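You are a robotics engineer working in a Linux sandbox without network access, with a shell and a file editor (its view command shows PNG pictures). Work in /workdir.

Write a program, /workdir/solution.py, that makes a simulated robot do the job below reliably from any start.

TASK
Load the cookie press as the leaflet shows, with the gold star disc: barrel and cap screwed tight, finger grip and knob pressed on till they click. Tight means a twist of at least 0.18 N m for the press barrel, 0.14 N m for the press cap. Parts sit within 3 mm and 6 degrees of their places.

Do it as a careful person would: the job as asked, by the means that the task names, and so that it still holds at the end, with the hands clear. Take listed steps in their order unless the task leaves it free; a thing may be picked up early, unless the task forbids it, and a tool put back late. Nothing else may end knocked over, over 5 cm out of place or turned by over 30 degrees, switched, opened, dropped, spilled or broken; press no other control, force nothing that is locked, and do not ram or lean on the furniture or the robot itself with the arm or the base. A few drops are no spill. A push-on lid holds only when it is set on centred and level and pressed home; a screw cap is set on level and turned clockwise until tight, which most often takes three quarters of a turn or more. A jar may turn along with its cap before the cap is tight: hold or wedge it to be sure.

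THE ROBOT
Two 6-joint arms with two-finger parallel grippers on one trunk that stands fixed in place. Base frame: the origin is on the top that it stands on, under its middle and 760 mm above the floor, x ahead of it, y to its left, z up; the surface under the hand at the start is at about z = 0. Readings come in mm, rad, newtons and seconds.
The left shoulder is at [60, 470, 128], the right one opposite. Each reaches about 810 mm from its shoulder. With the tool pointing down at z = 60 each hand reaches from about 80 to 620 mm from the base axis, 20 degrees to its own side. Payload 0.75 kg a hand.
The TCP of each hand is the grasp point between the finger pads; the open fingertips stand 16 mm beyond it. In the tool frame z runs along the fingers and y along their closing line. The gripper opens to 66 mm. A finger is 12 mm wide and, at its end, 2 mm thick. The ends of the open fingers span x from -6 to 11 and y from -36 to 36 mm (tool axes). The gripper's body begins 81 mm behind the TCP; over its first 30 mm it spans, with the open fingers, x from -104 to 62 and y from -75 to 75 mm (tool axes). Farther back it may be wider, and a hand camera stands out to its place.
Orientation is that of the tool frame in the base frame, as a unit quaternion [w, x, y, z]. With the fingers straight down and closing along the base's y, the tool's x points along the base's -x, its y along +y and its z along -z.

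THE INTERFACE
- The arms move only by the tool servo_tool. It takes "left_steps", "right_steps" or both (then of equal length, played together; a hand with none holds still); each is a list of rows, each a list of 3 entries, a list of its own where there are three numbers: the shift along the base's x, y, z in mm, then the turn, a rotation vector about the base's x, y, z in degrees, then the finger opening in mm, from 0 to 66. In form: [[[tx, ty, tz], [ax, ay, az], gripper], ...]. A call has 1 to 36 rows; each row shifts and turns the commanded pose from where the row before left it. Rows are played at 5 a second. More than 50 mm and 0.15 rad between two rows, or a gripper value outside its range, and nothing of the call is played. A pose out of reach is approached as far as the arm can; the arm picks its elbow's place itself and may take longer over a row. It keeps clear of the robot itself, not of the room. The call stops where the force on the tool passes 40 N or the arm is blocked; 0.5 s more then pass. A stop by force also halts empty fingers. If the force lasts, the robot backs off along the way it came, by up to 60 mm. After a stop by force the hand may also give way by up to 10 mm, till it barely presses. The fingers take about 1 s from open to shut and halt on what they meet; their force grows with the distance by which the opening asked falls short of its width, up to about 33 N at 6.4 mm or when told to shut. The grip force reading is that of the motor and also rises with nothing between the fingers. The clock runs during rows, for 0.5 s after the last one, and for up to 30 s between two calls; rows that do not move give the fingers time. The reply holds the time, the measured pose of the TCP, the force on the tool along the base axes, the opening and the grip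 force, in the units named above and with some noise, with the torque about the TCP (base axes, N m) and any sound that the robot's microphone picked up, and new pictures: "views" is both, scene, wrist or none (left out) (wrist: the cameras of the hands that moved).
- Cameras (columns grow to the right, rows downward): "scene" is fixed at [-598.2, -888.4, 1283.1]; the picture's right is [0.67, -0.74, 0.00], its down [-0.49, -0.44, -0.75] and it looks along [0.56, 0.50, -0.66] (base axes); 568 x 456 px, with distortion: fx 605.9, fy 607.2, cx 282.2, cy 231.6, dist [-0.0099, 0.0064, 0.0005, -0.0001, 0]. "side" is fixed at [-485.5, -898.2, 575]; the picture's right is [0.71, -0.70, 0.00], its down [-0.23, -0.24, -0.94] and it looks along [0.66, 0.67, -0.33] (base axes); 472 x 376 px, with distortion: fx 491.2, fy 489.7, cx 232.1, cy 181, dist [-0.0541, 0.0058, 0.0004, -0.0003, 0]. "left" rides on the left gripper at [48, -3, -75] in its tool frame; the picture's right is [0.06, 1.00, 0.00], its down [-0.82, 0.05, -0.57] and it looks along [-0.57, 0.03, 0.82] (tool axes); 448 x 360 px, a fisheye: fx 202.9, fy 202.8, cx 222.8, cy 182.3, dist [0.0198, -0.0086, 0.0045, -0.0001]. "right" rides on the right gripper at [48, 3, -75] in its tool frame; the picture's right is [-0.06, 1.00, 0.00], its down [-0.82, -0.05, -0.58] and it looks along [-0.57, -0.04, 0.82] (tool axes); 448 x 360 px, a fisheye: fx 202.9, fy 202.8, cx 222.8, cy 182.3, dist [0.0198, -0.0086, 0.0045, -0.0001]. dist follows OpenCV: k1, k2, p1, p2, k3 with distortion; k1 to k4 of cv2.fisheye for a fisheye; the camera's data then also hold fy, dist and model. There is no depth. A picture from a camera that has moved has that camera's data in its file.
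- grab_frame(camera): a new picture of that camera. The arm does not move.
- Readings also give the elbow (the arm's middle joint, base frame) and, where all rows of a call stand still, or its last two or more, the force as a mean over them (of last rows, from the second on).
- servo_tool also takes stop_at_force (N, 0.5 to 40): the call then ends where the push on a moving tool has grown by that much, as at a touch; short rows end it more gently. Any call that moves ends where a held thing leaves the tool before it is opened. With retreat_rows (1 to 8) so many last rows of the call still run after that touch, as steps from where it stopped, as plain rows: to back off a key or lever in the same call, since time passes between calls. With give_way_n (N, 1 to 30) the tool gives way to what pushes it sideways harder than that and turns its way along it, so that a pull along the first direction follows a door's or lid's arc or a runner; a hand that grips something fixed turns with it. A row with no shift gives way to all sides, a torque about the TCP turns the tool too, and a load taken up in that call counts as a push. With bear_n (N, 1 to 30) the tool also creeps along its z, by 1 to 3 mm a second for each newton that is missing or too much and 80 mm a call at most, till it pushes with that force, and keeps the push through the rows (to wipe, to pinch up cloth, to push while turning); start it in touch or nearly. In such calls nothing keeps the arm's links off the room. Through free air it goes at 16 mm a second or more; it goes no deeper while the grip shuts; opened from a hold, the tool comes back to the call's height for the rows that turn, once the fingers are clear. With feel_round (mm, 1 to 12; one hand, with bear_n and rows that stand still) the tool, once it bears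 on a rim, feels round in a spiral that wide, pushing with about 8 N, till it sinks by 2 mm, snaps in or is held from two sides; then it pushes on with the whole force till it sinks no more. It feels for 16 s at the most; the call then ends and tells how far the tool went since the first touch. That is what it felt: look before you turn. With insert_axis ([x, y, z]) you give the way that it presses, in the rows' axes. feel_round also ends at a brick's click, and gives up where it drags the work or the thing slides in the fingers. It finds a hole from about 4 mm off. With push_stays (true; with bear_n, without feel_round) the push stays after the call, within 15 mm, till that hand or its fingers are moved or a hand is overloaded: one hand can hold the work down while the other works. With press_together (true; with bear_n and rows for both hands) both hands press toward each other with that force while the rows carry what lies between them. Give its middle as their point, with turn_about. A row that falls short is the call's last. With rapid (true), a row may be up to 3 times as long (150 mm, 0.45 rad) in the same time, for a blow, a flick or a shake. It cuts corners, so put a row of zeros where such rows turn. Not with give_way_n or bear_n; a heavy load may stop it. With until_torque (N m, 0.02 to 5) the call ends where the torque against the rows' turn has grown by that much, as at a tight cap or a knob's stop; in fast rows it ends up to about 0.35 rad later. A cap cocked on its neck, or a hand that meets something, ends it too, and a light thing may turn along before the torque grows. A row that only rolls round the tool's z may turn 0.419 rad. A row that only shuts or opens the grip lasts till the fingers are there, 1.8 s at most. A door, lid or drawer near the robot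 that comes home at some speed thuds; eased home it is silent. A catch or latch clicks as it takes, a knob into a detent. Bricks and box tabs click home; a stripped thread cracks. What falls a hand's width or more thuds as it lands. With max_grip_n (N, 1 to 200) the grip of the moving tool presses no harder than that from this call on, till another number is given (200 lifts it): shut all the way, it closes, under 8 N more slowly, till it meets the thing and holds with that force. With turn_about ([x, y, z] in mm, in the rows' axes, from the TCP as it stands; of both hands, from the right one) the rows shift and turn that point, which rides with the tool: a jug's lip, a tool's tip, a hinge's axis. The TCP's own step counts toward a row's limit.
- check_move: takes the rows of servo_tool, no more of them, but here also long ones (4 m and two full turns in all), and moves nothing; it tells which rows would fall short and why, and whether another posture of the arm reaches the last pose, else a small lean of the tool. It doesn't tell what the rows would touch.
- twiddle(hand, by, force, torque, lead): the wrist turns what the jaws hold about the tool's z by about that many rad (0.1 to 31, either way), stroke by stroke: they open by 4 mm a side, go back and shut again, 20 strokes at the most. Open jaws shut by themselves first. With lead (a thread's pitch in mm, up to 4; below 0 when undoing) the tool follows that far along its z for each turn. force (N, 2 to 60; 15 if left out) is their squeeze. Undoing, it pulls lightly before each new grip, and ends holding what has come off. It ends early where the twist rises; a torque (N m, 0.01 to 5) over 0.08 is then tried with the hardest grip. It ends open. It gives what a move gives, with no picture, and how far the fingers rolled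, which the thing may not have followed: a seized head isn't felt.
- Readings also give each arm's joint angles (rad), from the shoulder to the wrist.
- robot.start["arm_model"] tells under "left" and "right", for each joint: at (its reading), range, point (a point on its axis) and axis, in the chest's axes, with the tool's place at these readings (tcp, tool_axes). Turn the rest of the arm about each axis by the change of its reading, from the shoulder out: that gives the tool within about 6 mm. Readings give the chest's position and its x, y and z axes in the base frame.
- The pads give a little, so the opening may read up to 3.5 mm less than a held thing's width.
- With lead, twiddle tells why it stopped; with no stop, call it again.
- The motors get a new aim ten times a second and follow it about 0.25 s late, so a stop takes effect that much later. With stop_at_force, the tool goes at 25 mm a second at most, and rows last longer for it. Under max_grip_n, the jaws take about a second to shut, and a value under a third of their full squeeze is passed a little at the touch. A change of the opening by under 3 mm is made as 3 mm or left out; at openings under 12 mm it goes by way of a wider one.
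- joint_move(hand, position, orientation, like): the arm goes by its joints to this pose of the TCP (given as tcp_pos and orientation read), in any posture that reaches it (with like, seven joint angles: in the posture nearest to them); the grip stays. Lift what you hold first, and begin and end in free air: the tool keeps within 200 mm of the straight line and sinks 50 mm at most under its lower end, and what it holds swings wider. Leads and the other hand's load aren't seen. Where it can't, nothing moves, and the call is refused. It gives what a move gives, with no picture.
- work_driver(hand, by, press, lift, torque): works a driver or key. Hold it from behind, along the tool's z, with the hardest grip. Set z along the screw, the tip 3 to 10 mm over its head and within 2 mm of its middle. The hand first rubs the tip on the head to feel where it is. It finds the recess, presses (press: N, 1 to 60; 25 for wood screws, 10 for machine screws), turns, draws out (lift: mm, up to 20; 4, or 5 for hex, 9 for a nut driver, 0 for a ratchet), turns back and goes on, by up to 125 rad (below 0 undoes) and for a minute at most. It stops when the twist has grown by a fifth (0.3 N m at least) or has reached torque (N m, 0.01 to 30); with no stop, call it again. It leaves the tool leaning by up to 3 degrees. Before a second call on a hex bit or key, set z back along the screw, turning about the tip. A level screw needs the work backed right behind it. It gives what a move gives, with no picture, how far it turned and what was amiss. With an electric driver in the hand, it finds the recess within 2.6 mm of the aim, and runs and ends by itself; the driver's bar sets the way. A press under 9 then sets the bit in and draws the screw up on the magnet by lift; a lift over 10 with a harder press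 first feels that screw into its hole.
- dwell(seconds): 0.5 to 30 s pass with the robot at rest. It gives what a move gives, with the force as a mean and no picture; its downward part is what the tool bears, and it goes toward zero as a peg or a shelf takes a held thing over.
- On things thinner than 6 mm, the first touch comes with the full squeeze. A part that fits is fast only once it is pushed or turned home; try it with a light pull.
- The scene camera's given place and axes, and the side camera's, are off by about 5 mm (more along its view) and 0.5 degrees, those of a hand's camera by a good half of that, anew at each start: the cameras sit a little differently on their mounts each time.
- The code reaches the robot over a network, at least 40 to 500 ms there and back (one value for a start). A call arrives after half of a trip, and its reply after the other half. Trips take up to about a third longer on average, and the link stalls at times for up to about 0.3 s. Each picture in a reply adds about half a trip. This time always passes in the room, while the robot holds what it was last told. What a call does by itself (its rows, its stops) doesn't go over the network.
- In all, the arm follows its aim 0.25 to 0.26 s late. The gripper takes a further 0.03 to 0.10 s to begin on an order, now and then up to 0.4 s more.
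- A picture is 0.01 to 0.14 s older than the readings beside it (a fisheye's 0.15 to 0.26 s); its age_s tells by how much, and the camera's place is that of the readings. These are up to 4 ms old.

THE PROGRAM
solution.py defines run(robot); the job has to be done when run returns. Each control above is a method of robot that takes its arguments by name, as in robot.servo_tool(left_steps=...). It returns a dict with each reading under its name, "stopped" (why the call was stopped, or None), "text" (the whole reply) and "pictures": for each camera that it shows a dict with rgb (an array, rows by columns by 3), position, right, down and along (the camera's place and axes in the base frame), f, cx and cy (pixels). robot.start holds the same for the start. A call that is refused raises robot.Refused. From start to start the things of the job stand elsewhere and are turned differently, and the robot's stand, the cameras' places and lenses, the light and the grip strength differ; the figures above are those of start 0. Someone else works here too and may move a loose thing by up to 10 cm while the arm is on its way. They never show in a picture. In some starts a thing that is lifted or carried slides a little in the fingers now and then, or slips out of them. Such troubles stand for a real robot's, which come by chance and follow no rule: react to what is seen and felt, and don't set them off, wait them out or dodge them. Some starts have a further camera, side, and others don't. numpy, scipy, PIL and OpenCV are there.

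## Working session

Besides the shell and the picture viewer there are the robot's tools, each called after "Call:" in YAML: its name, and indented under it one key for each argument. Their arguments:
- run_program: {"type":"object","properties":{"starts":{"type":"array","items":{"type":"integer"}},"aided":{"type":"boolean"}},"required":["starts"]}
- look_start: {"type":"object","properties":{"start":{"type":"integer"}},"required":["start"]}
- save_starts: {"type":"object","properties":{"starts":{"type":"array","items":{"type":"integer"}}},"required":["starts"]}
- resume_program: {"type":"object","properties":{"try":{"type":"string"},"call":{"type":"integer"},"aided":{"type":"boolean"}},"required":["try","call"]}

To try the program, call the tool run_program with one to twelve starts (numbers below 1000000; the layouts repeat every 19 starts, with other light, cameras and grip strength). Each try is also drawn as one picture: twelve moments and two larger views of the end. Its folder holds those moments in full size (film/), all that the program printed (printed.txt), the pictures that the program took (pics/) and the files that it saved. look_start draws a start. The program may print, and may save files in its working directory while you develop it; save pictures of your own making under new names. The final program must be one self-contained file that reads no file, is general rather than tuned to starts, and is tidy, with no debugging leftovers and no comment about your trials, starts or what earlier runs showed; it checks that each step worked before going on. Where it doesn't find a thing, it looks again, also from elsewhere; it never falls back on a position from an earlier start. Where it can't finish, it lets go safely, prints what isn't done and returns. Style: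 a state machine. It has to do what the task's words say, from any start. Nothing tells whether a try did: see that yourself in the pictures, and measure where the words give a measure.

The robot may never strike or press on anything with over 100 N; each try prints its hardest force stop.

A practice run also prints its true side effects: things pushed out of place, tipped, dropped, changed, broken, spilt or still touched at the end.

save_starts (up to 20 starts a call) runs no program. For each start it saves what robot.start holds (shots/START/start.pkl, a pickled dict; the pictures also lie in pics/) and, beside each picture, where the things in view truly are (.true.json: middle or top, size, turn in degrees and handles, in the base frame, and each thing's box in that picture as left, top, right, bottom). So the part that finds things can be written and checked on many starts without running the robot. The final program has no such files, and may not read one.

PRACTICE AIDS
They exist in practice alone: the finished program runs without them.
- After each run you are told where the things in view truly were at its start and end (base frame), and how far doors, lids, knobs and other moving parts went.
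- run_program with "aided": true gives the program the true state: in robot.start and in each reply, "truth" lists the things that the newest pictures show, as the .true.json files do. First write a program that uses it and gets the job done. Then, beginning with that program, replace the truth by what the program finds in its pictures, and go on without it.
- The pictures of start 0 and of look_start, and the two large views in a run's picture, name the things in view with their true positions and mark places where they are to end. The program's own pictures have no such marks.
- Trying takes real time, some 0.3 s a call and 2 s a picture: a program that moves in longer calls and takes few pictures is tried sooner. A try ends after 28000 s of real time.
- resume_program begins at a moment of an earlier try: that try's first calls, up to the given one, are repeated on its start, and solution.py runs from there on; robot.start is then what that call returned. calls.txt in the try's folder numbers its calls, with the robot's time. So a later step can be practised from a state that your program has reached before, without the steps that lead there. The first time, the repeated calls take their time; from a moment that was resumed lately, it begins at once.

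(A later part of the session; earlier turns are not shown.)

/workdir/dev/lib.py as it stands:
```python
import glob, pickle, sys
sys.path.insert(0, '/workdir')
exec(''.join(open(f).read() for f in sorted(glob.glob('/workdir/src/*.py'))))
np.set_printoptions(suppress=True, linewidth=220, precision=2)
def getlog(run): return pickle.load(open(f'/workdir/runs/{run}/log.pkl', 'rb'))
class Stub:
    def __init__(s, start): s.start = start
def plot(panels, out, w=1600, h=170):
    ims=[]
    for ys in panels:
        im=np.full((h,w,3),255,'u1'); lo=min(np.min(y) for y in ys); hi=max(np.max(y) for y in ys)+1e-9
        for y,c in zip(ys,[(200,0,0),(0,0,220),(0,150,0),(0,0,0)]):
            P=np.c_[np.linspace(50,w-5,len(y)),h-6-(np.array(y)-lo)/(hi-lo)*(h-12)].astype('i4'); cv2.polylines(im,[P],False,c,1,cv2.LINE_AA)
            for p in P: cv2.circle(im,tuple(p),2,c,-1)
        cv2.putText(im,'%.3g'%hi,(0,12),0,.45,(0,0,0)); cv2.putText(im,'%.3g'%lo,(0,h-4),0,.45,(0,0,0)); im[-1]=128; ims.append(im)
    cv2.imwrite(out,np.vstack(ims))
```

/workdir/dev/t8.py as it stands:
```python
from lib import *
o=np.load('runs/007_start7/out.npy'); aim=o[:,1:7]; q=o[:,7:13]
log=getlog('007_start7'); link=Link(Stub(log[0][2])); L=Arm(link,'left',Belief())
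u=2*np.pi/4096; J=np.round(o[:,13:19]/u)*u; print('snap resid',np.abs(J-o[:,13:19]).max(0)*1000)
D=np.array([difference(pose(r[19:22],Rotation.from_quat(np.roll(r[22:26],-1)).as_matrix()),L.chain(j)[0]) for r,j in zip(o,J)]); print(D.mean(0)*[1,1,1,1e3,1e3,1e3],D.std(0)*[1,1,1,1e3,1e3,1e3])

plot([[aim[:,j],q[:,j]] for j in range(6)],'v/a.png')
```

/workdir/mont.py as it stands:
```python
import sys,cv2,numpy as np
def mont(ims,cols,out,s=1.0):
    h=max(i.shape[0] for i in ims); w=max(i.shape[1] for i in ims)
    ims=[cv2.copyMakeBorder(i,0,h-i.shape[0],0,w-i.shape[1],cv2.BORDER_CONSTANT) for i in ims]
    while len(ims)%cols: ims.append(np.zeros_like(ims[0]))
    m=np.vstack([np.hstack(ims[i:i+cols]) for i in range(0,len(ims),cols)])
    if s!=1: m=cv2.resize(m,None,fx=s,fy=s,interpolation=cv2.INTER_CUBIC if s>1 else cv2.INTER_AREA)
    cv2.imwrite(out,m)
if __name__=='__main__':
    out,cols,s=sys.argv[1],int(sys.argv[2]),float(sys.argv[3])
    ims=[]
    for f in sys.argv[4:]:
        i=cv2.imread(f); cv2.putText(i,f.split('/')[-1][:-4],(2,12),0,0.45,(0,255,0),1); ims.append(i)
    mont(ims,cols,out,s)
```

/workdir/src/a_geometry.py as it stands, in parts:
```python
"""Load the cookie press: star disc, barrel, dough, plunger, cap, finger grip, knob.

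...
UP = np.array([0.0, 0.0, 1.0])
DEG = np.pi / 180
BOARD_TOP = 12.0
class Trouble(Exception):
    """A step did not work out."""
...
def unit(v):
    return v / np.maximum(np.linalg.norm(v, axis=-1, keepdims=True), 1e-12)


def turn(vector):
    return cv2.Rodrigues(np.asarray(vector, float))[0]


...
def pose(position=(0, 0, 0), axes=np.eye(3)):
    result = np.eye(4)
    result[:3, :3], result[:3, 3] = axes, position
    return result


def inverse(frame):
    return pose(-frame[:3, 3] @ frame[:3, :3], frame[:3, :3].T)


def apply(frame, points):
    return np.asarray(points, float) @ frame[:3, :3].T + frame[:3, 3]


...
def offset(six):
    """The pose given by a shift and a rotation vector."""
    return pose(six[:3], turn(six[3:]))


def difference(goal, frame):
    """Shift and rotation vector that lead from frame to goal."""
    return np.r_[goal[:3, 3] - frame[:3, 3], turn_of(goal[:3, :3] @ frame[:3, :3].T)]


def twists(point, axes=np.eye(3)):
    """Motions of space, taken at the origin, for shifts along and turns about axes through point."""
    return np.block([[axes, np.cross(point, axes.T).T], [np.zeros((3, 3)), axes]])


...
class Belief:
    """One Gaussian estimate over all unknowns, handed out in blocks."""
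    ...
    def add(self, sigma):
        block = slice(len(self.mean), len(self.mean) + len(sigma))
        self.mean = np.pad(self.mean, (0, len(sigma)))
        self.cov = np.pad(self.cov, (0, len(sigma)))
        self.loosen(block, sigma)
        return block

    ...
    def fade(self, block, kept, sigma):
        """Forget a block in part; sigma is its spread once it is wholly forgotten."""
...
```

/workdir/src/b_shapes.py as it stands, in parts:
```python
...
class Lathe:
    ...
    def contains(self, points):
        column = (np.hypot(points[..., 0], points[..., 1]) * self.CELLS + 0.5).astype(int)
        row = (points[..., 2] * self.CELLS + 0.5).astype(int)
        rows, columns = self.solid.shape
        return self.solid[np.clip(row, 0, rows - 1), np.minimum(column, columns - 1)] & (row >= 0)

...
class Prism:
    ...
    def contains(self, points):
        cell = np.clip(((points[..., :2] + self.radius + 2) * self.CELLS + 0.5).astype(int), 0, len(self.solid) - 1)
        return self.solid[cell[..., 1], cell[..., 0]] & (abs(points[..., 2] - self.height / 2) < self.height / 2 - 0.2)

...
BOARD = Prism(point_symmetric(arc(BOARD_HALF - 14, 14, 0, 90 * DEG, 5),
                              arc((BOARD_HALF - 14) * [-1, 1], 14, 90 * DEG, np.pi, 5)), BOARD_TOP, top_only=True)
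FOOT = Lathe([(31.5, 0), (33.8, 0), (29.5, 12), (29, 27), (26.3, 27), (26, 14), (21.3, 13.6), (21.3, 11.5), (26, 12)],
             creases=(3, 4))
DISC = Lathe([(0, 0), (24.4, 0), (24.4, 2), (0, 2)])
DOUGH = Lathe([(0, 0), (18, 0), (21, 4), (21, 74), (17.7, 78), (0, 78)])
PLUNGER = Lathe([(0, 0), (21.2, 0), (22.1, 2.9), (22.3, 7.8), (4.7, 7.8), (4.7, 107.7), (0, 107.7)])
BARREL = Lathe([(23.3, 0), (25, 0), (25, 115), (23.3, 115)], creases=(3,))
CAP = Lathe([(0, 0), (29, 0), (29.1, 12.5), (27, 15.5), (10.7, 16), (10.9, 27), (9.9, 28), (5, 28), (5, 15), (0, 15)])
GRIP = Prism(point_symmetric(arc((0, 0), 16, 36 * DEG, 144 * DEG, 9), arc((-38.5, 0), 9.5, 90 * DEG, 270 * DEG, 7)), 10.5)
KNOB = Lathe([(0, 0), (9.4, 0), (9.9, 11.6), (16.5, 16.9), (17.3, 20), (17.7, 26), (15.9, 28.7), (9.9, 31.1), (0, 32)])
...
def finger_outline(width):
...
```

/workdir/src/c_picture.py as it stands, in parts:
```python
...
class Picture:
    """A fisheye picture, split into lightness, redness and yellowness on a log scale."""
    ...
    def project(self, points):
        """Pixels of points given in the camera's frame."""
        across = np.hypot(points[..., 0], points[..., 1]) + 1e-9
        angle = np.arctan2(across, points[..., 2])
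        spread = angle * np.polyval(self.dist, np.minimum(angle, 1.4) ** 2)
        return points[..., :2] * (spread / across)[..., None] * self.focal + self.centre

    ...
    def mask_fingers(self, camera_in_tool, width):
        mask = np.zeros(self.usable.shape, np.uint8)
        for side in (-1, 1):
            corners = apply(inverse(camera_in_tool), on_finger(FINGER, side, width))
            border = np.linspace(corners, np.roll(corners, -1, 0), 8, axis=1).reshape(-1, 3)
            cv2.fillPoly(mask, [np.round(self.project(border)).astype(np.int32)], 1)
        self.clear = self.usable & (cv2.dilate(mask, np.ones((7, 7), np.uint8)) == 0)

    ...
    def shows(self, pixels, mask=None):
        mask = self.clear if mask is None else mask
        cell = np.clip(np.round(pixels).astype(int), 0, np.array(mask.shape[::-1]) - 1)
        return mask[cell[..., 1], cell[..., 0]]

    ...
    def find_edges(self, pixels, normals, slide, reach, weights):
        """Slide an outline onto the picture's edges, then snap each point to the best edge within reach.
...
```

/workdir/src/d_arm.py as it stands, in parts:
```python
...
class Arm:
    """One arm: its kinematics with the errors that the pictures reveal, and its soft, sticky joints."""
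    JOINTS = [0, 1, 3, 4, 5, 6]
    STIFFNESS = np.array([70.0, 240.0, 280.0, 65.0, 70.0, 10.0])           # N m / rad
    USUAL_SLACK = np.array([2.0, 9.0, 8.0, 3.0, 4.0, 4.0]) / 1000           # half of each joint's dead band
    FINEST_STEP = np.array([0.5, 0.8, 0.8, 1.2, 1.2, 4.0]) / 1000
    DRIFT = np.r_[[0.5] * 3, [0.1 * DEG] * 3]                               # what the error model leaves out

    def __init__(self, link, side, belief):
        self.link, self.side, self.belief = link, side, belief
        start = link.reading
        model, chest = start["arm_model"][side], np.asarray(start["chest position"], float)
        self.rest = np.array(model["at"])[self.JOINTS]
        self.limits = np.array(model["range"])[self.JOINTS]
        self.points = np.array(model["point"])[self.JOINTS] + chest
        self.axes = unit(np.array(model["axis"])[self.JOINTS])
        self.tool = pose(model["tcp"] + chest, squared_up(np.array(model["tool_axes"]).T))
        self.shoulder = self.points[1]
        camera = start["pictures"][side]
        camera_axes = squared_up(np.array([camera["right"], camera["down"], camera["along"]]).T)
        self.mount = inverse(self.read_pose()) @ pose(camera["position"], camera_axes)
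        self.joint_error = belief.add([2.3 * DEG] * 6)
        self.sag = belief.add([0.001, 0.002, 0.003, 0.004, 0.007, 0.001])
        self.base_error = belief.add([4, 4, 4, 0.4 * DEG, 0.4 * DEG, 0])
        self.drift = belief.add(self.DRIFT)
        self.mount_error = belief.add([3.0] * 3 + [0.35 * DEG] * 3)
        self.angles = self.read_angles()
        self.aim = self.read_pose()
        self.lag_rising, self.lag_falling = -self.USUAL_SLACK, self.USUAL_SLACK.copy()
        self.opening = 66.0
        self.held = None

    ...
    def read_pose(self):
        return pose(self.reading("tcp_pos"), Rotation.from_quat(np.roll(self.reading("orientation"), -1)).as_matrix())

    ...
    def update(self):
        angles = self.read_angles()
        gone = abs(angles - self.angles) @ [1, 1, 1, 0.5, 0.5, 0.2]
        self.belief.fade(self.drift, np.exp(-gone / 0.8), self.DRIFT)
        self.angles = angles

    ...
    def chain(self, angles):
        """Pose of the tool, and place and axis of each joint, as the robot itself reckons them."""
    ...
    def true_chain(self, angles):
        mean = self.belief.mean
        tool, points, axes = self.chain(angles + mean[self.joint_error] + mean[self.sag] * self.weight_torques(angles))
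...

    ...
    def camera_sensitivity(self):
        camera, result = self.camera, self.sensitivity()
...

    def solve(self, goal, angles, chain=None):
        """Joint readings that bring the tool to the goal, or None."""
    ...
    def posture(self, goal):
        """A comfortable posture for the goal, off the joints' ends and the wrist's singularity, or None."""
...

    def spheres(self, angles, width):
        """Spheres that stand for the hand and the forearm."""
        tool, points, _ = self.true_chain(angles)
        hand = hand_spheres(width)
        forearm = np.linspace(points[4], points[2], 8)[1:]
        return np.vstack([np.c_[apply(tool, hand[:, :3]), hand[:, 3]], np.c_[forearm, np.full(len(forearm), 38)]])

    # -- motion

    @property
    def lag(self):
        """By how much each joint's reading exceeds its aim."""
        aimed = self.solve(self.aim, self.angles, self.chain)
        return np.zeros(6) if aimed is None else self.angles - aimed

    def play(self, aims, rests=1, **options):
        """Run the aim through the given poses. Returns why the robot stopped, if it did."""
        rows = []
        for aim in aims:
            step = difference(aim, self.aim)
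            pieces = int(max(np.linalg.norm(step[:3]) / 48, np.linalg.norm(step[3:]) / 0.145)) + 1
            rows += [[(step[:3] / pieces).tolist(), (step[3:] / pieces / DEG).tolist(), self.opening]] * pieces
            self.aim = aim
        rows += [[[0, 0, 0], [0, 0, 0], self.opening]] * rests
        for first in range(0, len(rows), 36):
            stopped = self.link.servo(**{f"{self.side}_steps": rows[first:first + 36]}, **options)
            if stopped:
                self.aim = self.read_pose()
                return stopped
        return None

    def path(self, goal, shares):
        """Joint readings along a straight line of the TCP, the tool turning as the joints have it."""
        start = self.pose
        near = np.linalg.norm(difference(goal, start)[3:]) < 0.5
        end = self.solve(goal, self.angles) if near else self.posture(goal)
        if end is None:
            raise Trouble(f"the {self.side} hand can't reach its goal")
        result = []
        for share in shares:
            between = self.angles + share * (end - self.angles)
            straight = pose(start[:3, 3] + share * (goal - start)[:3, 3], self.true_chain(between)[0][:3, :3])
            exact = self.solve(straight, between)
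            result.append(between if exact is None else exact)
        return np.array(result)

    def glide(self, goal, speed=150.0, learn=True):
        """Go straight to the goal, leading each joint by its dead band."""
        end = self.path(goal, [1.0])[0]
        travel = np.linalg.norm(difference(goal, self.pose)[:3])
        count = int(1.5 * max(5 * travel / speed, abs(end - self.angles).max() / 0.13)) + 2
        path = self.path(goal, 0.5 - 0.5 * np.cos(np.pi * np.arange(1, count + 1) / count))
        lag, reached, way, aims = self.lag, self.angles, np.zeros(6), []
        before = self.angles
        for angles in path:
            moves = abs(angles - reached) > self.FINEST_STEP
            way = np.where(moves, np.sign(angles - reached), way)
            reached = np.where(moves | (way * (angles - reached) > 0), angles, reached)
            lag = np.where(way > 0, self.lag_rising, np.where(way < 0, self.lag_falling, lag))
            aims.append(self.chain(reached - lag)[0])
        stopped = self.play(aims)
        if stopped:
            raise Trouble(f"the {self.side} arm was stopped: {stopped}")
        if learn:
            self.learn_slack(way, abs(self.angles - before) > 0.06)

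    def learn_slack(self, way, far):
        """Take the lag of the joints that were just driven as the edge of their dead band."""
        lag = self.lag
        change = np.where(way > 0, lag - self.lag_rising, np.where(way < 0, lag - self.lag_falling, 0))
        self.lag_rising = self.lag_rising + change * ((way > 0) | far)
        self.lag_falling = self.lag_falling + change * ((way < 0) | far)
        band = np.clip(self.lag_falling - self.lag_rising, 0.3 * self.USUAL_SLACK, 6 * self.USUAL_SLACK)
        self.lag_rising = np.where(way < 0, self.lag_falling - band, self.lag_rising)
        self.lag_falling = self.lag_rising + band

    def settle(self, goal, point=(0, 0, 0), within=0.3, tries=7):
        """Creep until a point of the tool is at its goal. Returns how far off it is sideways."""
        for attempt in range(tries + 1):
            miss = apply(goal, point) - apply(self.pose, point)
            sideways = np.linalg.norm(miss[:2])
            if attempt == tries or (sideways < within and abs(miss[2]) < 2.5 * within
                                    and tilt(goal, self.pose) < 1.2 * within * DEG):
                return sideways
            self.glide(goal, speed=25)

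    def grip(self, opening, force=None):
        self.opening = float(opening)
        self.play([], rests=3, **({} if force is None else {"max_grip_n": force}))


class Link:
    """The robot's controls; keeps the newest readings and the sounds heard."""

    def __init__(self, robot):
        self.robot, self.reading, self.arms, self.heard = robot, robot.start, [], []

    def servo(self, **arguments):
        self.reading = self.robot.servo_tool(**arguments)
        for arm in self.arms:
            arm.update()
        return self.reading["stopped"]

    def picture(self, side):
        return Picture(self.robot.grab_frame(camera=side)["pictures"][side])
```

View /workdir/v/a.png

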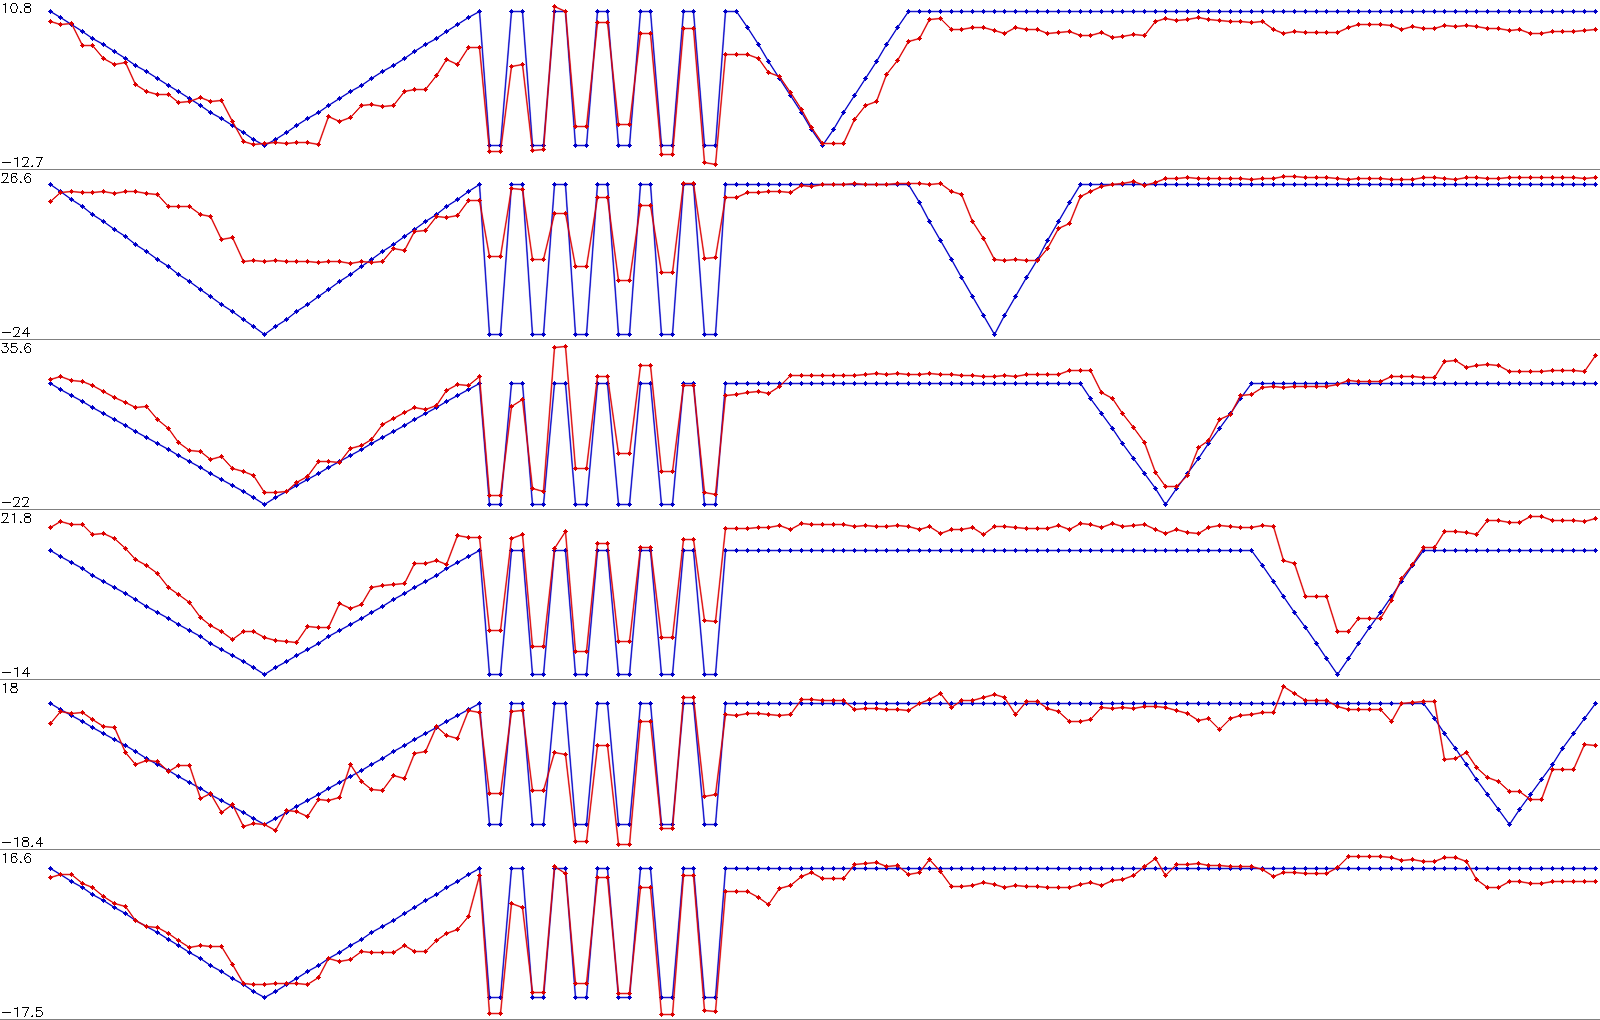

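```bash
cd /workdir && cat >> dev/t8.py <<'E'

raw=o[:,13:19]*1000; raw-=np.median(raw-q,0)
T=np.array([L.solve(pose(r[19:22],Rotation.from_quat(np.roll(r[22:26],-1)).as_matrix()),r[13:19],L.chain) for r in o])*1000; T-=np.median(T-q,0)
plot([[np.clip(raw[:,j]-aim[:,j],-30,30),np.clip(T[:,j]-aim[:,j],-30,30)] for j in range(6)],'v/a.png')
print(np.std(raw-T,0))
for i in range(41,65): print(int(o[i,0]),aim[i].round(),(raw[i]-aim[i]).round(),o[i,19:22])
E
python dev/t8.py
```

```text
snap resid [0.76 0.75 0.75 0.74 0.77 0.74]
[-0.1  -0.04 -0.08 -0.14  0.05 -0.45] [0.34 0.24 0.38 1.41 0.9  1.27]
[0.78 0.66 1.04 0.95 1.12 0.95]
1 [-10. -24. -22. -14. -14. -14.] [-1. 25.  3. 10.  8. -3.] [216.5  54.  185.7]
1 [-10. -24. -22. -14. -14. -14.] [-1. 25.  3. 10.  8. -3.] [216.5  54.  185.7]
1 [10. 24. 22. 14. 14. 14.] [-9. -2. -8.  3. -1. -8.] [203.9  60.  166.4]
1 [10. 24. 22. 14. 14. 14.] [-9. -2. -6.  4. -1. -8.] [203.4  60.5 165.9]
1 [-10. -24. -22. -14. -14. -14.] [ 0. 24.  5.  6.  8.  1.] [216.8  54.9 185.3]
1 [-10. -24. -22. -14. -14. -14.] [ 0. 24.  5.  6.  8.  1.] [216.9  54.6 185.7]
1 [10. 24. 22. 14. 14. 14.] [  1.  -9.  13.   1. -11.   1.] [199.5  62.2 163.5]
1 [10. 24. 22. 14. 14. 14.] [  1.  -9.  13.   4. -11.  -1.] [199.1  62.1 163.4]
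3 [-10. -24. -22. -14. -14. -14.] [ 2. 22. 13.  6. -4.  3.] [215.7  53.8 184.2]
1 [-10. -24. -22. -14. -14. -14.] [ 2. 22. 13.  6. -4.  3.] [215.7  53.8 184.2]
3 [10. 24. 22. 14. 14. 14.] [-2. -4.  3.  1. -9. -1.] [201.1  60.2 164.4]
1 [10. 24. 22. 14. 14. 14.] [-2. -4.  3.  1. -9. -1.] [201.1  60.2 164.4]
3 [-10. -24. -22. -14. -14. -14.] [ 4. 17. 19.  8. -4.  1.] [214.8  54.9 184.5]
1 [-10. -24. -22. -14. -14. -14.] [ 4. 17. 19.  8. -4.  1.] [214.8  54.9 184.5]
3 [10. 24. 22. 14. 14. 14.] [-4. -7.  6.  1. -4. -4.] [201.2  62.5 164.5]
1 [10. 24. 22. 14. 14. 14.] [-4. -7.  6.  1. -4. -4.] [201.2  62.5 164.5]
10 [-10. -24. -22. -14. -14. -14.] [-1. 20. 12.  8. -0. -3.] [216.8  54.7 185.3]
1 [-10. -24. -22. -14. -14. -14.] [-1. 20. 12.  8. -0. -3.] [216.8  54.7 185.3]
10 [10. 24. 22. 14. 14. 14.] [-2. -0. -1.  3.  1. -1.] [200.9  61.4 163.6]
1 [10. 24. 22. 14. 14. 14.] [-2. -0. -1.  3.  1. -1.] [200.9  61.4 163.6]
10 [-10. -24. -22. -14. -14. -14.] [-3. 25.  5. 11.  7. -3.] [216.7  54.2 185.7]
1 [-10. -24. -22. -14. -14. -14.] [-3. 25.  3. 11.  7. -3.] [216.8  54.2 185.7]
10 [10. 24. 22. 14. 14. 14.] [-6. -4. -4.  6. -2. -4.] [202.5  60.5 166.5]
1 [10. 24. 22. 14. 14. 14.] [-6. -4. -3.  6. -2. -4.] [202.5  60.5 166.5]
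```

View /workdir/v/a.png

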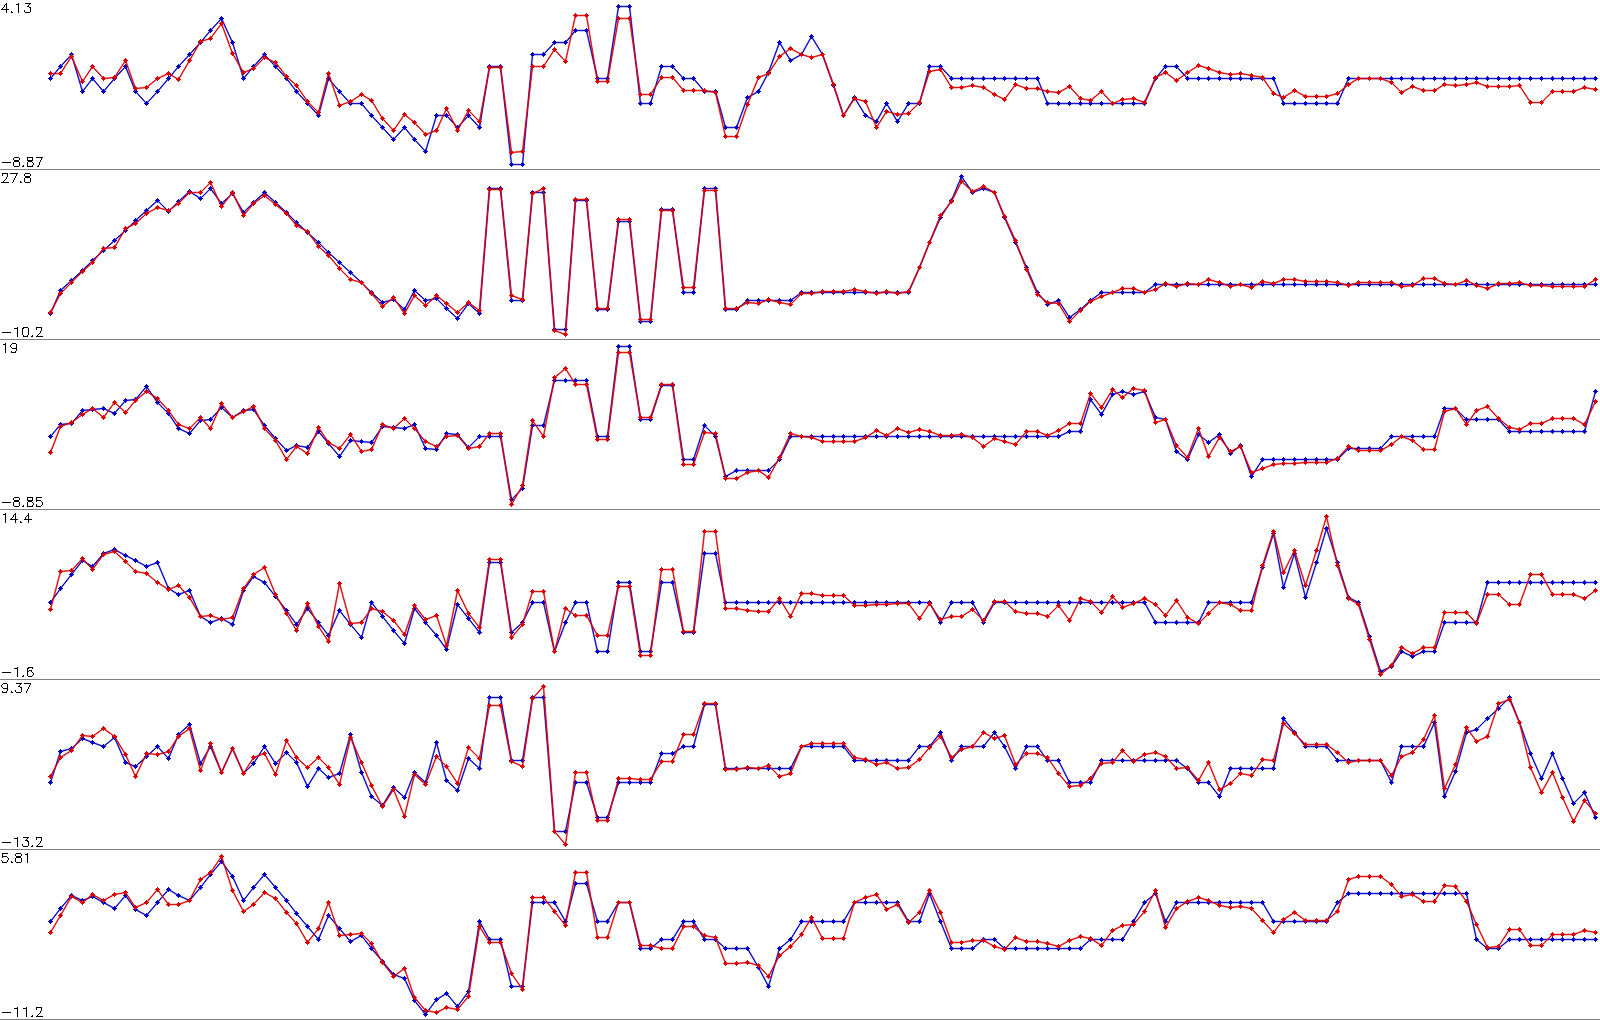

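```bash
cd /workdir && python - <<'E'
s=open('src/d_arm.py').read()
a=s.index("    # -- motion"); b=s.index("class Link:")
new='''    # -- motion

    def play(self, aims, rests=1, **options):
        """Run the joints' aim through the given values. Returns why the robot stopped, if it did."""
        rows = []
        for aim in aims:
            step = difference(self.chain(aim)[0], self.chain(self.aim)[0])
            pieces = int(max(np.linalg.norm(step[:3]) / 48, np.linalg.norm(step[3:]) / 0.145)) + 1
            rows += [[(step[:3] / pieces).tolist(), (step[3:] / pieces / DEG).tolist(), self.opening]] * pieces
            self.aim = aim
        rows += [[[0, 0, 0], [0, 0, 0], self.opening]] * rests
        for first in range(0, len(rows), 36):
            stopped = self.link.servo(**{f"{self.side}_steps": rows[first:first + 36]}, **options)
            if stopped:
                self.aim, self.way = self.angles, np.zeros(6)
                return stopped
        return None

    def follow(self, path, **options):
        """Take the joints through a path of readings, crossing a joint's dead band where it turns round."""
        middle = self.aim - self.way * self.SLACK - self.angles
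        reached, aims = self.angles, []
        for angles in path:
            self.way = np.where(abs(angles - reached) > self.FINEST_STEP, np.sign(angles - reached), self.way)
            reached = np.where(self.way * (angles - reached) > 0, angles, reached)
            aims.append(reached + middle + self.way * self.SLACK)
        return self.play(aims, **options)

    def path(self, goal, shares):
        """Joint readings along a straight line of the TCP, the tool turning as the joints have it."""
        start = self.pose
        near = np.linalg.norm(difference(goal, start)[3:]) < 0.5
        end = self.solve(goal, self.angles) if near else self.posture(goal)
        if end is None:
            raise Trouble(f"the {self.side} hand can't reach its goal")
        result = []
        for share in shares:
            between = self.angles + share * (end - self.angles)
            straight = pose(start[:3, 3] + share * (goal - start)[:3, 3], self.true_chain(between)[0][:3, :3])
            exact = self.solve(straight, between)
            result.append(between if exact is None else exact)
        return np.array(result)

    def glide(self, goal, speed=150.0):
        """Go straight to the goal, easing in and out."""
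        swing = abs(self.path(goal, [1.0])[0] - self.angles).max()
        count = int(1.5 * max(5 * np.linalg.norm(difference(goal, self.pose)[:3]) / speed, swing / 0.13)) + 2
        stopped = self.follow(self.path(goal, 0.5 - 0.5 * np.cos(np.pi * np.arange(1, count + 1) / count)))
        if stopped:
            raise Trouble(f"the {self.side} arm was stopped: {stopped}")

    def creep(self, goal, point):
        """A small step toward the goal that is exact sideways at a point of the tool.

        The shoulder and the elbow have wide dead bands, so they only go on the way they were going.
        """
        tool, points, axes = self.true_chain(self.angles)
        error = difference(goal @ pose(point), tool @ pose(point))
        weight = 1 / np.array([0.15, 0.15, 0.8, 0.3 * DEG, 0.3 * DEG, 1.0 * DEG])
        rows = np.vstack([np.cross(axes, apply(tool, point) - points).T, axes.T]) * weight[:, None]
        stiff, free = np.array([0, 1, 1, 0, 0, 0]) > 0, np.ones(6, bool)
        for _ in range(3):
            step = np.zeros(6)
            step[free] = np.linalg.lstsq(np.vstack([rows[:, free], np.eye(free.sum()) / 0.02]),
                                         np.r_[error * weight, np.zeros(free.sum())], rcond=None)[0]
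            free &= ~(stiff & (step * self.way < 0) & (abs(step) < 0.012))
        return self.follow([self.angles + step / 2, self.angles + step])

    def miss(self, goal, point):
        return apply(goal, point) - apply(self.pose, point)

    def grip(self, opening, force=None):
        self.opening = float(opening)
        self.play([], rests=3, **({} if force is None else {"max_grip_n": force}))


'''
s=s[:a]+new+s[b:]
s=s.replace('''    USUAL_SLACK = np.array([2.0, 9.0, 8.0, 3.0, 4.0, 4.0]) / 1000           # half of each joint's dead band
    FINEST_STEP = np.array([0.5, 0.8, 0.8, 1.2, 1.2, 4.0]) / 1000''','''    SLACK = np.array([1.8, 9.5, 5.0, 2.0, 2.0, 2.0]) / 1000                 # half of each joint's dead band
    FINEST_STEP = np.array([0.5, 1.5, 1.5, 1.0, 1.0, 4.0]) / 1000''')
s=s.replace('''        self.aim = self.read_pose()
        self.lag_rising, self.lag_falling = -self.USUAL_SLACK, self.USUAL_SLACK.copy()
''','''        self.aim, self.way = self.angles, np.zeros(6)
''')
open('src/d_arm.py','w').write(s)
E
cat > src/e_world.py <<'E'
# ---------------------------------------------------------------- things and where they are

def spread(sideways, upward, lean, twist=0.0):
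    return np.array([sideways, sideways, upward, lean * DEG, lean * DEG, twist * DEG])


class Thing:
    """A rigid thing whose pose is estimated relative to its carrier: the room, a hand or another thing."""

    def __init__(self, belief, name, shape, contrast, rest=BOARD_TOP):
        self.belief, self.name, self.shape, self.rest = belief, name, shape, rest
        self.contrast = np.array(contrast)
        self.block = belief.add(np.zeros(6))
        self.carrier, self.base = None, None

    @property
    def known(self):
        return self.base is not None

    def put(self, where, sigma, carrier=None):
        """Start the estimate afresh; sigma is along the thing's own axes."""
        self.base = where if carrier is None else inverse(carrier.pose) @ where
        self.carrier = carrier
        self.belief.fade(self.block, 0.0, sigma)

    def loosen(self, sigma):
        self.belief.loosen(self.block, sigma)

    @property
    def relative(self):
        return self.base @ offset(self.belief.mean[self.block])

    @property
    def pose(self):
        return self.relative if self.carrier is None else self.carrier.pose @ self.relative

    @property
    def place(self):
        return self.pose[:3, 3]

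    def sensitivity(self):
        result = np.zeros((6, len(self.belief.mean))) if self.carrier is None else self.carrier.sensitivity()
        where = self.pose
        result[:, self.block] = twists(where[:3, 3], where[:3, :3] @ turn(-self.belief.mean[self.block][3:]))
        return result


class Match:
    """The edges that a picture shows near one outline, as a measurement of its pose from the camera."""
    EDGE_NOISE = 0.7

    def __init__(self, picture, camera, outline, sensitivity, cov, contrast, widest, reach):
        points, eye = outline[:, :3], camera[:3, 3]
        to_camera = inverse(camera)
        pixels = picture.project(apply(to_camera, points))
        along = unit(picture.project(apply(to_camera, points + 0.1 * outline[:, 3:6])) - pixels)
        normals = along[:, ::-1] * [1, -1]
        middle = points.mean(0)
        self.sensitivity = np.linalg.solve(twists(middle), sensitivity)
        scale = picture.focal[0] / np.linalg.norm(points - eye, axis=1)

        def planes(moved):
            at = pixels + normals * moved[:, None]
            plane = unit(np.cross(picture.rays(at + along), picture.rays(at))) @ camera[:3, :3].T * scale[:, None]
            return np.c_[plane, np.cross(points - middle, plane)], np.sum(plane * (points - eye), 1)

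        rows = planes(np.zeros(len(points)))[0]
        doubt = np.sqrt(np.sum(rows @ (self.sensitivity @ cov @ self.sensitivity.T) * rows, 1))
        slide = min(widest, 3 * np.percentile(doubt, 80))
        self.reach = float(np.clip(slide, 1.5, reach))
        moved, strength = picture.find_edges(pixels, normals, slide if slide > self.reach else 0, self.reach, contrast)
        self.rows, self.misfit = planes(moved)
        self.strength = np.tanh(strength / 0.2)
        size = np.linalg.norm(points - middle, axis=1).mean()
        sight = unit(middle - eye)
        pixel = 1 / np.median(scale)
        self.floor = np.diag([(0.05 + 0.2 * pixel) ** 2] * 3 + [(0.25 * pixel / size) ** 2] * 3)
        self.floor[:3, :3] += np.outer(sight, sight) * (0.2 * pixel / size * np.linalg.norm(middle - eye)) ** 2

    def residual(self, step):
        return self.misfit + self.rows @ (self.sensitivity @ step)

    def evidence(self, step, scale):
        """Information matrix and gradient over the belief, with stray edges weighted down."""
        weights = self.strength / (1 + (self.residual(step) / scale) ** 2) / self.EDGE_NOISE ** 2
        information = self.rows.T @ (self.rows * weights[:, None])
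        damping = self.sensitivity.T @ np.linalg.inv(np.eye(6) + information @ self.floor)
        return damping @ information @ self.sensitivity, damping @ (self.rows.T @ (weights * self.misfit))

    def agreement(self, step):
        return float(np.mean((self.strength > 0.3) & (abs(self.residual(step)) < 0.9)))


class World:
    """The board and the parts, and the looks that keep track of them."""
    FEWEST_POINTS = 10

    def __init__(self, link, belief):
        self.link, self.belief = link, belief
        self.board = Thing(belief, "board", BOARD, (1, 1, 1), rest=0.0)
        self.foot = Thing(belief, "foot", FOOT, (0.6, 2, 1.5))
        self.star = Thing(belief, "star disc", DISC, (0.5, 1, 2), rest=20.0)
        self.clover = Thing(belief, "other disc", DISC, (0.5, 2, 1), rest=20.0)
        self.barrel = Thing(belief, "barrel", BARREL, (1, 2, 1.5))
        self.dough = Thing(belief, "dough", DOUGH, (1, 1.5, 2.5))
        self.plunger = Thing(belief, "plunger", PLUNGER, (1, 2, 1))
        self.cap = Thing(belief, "cap", CAP, (0.6, 2, 1.5))
        self.grip = Thing(belief, "finger grip", GRIP, (1, 1, 0.5))
        self.knob = Thing(belief, "knob", KNOB, (1, 1, 0.5))
        self.parts = [self.foot, self.star, self.clover, self.barrel, self.dough, self.plunger, self.cap, self.grip,
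                      self.knob]

    def hidden(self, points, arm, owner=None, normals=0.0):
        """Which points a part or the other arm hides from this arm's camera."""
        eye = arm.camera[:3, 3]
        result = np.zeros(len(points), bool)
        for part in self.parts:
            if not part.known:
                continue
            to_part, shape = inverse(part.pose), part.shape
            starts = apply(to_part, points + (0.3 * normals if part is owner else 0))
            rays = unit(apply(to_part, eye) - starts)
            middle, size = UP * shape.height / 2, np.hypot(shape.radius, shape.height / 2)
            nearest = np.sum((middle - starts) * rays, 1)
            close = np.linalg.norm(starts + rays * nearest[:, None] - middle, axis=1) < size
            steps = np.maximum(nearest[close, None] + np.arange(-size, size, 1.0), 1.0)
            result[close] |= shape.contains(starts[close, None] + rays[close, None] * steps[..., None]).any(1)
        for other in self.link.arms:
            if other is not arm:
                spheres = other.spheres(other.angles, other.width)
                rays, length = unit(points - eye), np.linalg.norm(points - eye, axis=1)
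                depth = np.clip(rays @ (spheres[:, :3] - eye).T, 0, length[:, None] - 3)
                gap = np.linalg.norm(eye + rays[:, None] * depth[..., None] - spheres[:, :3], axis=2)
                result |= (gap < spheres[:, 3] + 1).any(1)
        return result

    def outline(self, thing, picture, arm):
        """The stretches of a thing's outline that the picture should show, in the base frame."""
        where, camera = thing.pose, arm.camera
        eye = apply(inverse(where), camera[:3, 3])
        distance = np.linalg.norm(eye - UP * thing.shape.height / 2)
        rows = thing.shape.outline(eye, 10.0 if thing is self.board else np.clip(distance / 60, 1.5, 4))
        rows = np.c_[apply(where, rows[:, :3]), rows[:, 3:6] @ where[:3, :3].T, rows[:, 6:] @ where[:3, :3].T]
        rows = rows[picture.shows(picture.project(apply(inverse(camera), rows[:, :3])))]
        return rows[~self.hidden(rows[:, :3], arm, thing, rows[:, 6:])]

    def matches(self, picture, arm, things, cov, widest, reach):
        picture.mask_fingers(arm.camera_in_tool, arm.width)
        camera, own = arm.camera, arm.camera_sensitivity()
        result = {}
        for thing in things:
            outline = self.outline(thing, picture, arm)
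            if len(outline) >= self.FEWEST_POINTS:
                result[thing] = Match(picture, camera, outline, thing.sensitivity() - own, cov, thing.contrast,
                                      widest, reach)
        if arm.held is None and arm.width > 25:
            outline = finger_outline(arm.width)
            outline = np.c_[apply(arm.pose, outline[:, :3]), outline[:, 3:6] @ arm.pose[:3, :3].T]
            result[arm] = Match(picture, camera, outline, arm.sensitivity() - own, cov, np.array([0.6, 0, 0]),
                                widest, reach)
        return result

    def fit(self, picture, arm, things, passes):
        """Iterated Kalman update. Returns the new covariance and how well each outline agrees."""
        belief = self.belief
        prior = belief.mean.copy()
        for widest, reach in passes:
            matches = self.matches(picture, arm, things, belief.cov, widest, reach)
            step, gain = np.zeros(len(prior)), np.eye(len(prior))
            for scale in (4.0, 2.0, 1.0, 0.5, 0.35, 0.35):
                terms = [match.evidence(step, scale * match.reach) for match in matches.values()]
                if terms:
                    information, gradient = map(sum, zip(*terms))
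                    gain = np.linalg.inv(np.eye(len(prior)) + belief.cov @ information)
                    step = gain @ (prior - belief.mean - belief.cov @ gradient)
            belief.mean = belief.mean + step
        cov = gain @ belief.cov
        return (cov + cov.T) / 2, {thing: match.agreement(step) for thing, match in matches.items()}

    def absorb(self, picture, arm, passes=((16, 4), (4, 3), (0, 2), (0, 1.5))):
        """Learn from a picture, leaving out what isn't where it should be. Returns the agreement of each thing."""
        things = [thing for thing in [self.board] + self.parts if thing.known]
        prior = self.belief.mean.copy()
        cov, agreement = self.fit(picture, arm, things, passes)
        doubtful = [thing for thing in things if agreement.get(thing, 1.0) < 0.3]
        if doubtful:
            self.belief.mean = prior
            cov, again = self.fit(picture, arm, [thing for thing in things if thing not in doubtful], passes)
            agreement.update(again)
        self.belief.cov = cov
        return agreement


E
cat >> dev/lib.py <<'E'
NAMES={'baking board':'board','cookie press foot':'foot','star disc':'star','clover disc':'clover','press barrel':'barrel','dough log':'dough','press plunger':'plunger','press cap':'cap','finger grip':'grip','plunger knob':'knob'}
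def truthof(log):
    T={}
    for n,k,r in log:
        for t in r.get('truth',[]):
            if t['name'] in NAMES: T.setdefault(NAMES[t['name']],t)
    return T
def setup(log):
    link=Link(Stub(log[0][2])); b=Belief(); link.arms=[Arm(link,s,b) for s in('left','right')]; return link,World(link,b)
def pictures(log,link):
    for n,k,r in log[1:]:
        if 'left_tcp_pos' in r:
            link.reading=r
            for a in link.arms: a.update()
        if n=='grab_frame':
            d=r['pictures'][k['camera']]; p=Picture(d); p.rgb=d['rgb']; yield p,link.arms[k['camera']=='right']
def overlay(w,p,arm,s=2):
    p.mask_fingers(arm.camera_in_tool,arm.width); rgb=(255*(p.rgb[...,::-1]/255.)**.8); rgb[~p.clear]=rgb[~p.clear]*.7+[60,0,0]
    im=cv2.resize(rgb.astype('u1'),None,fx=s,fy=s,interpolation=cv2.INTER_CUBIC); C=inverse(arm.camera)
    pts=[w.outline(t,p,arm)[:,:3] for t in [w.board]+w.parts if t.known]+[apply(arm.pose,finger_outline(arm.width)[:,:3])]
    for u in p.project(apply(C,np.vstack(pts))): cv2.circle(im,tuple(np.round(((u+.5)*s-.5)*16).astype(int)),12,(0,255,0),-1,cv2.LINE_AA,4)
    return im
from mont import mont
E
cat > dev/t9.py <<'E'
from lib import *
ims=[]
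for s in range(1,13):
    log=getlog(f'006_start{s}'); link,w=setup(log)
    p,arm=next(pictures(log,link)); ims.append(p.rgb[...,::-1])
mont(ims,4,'v/a.png')
E
python dev/t9.py
```

```text
(no output)
```

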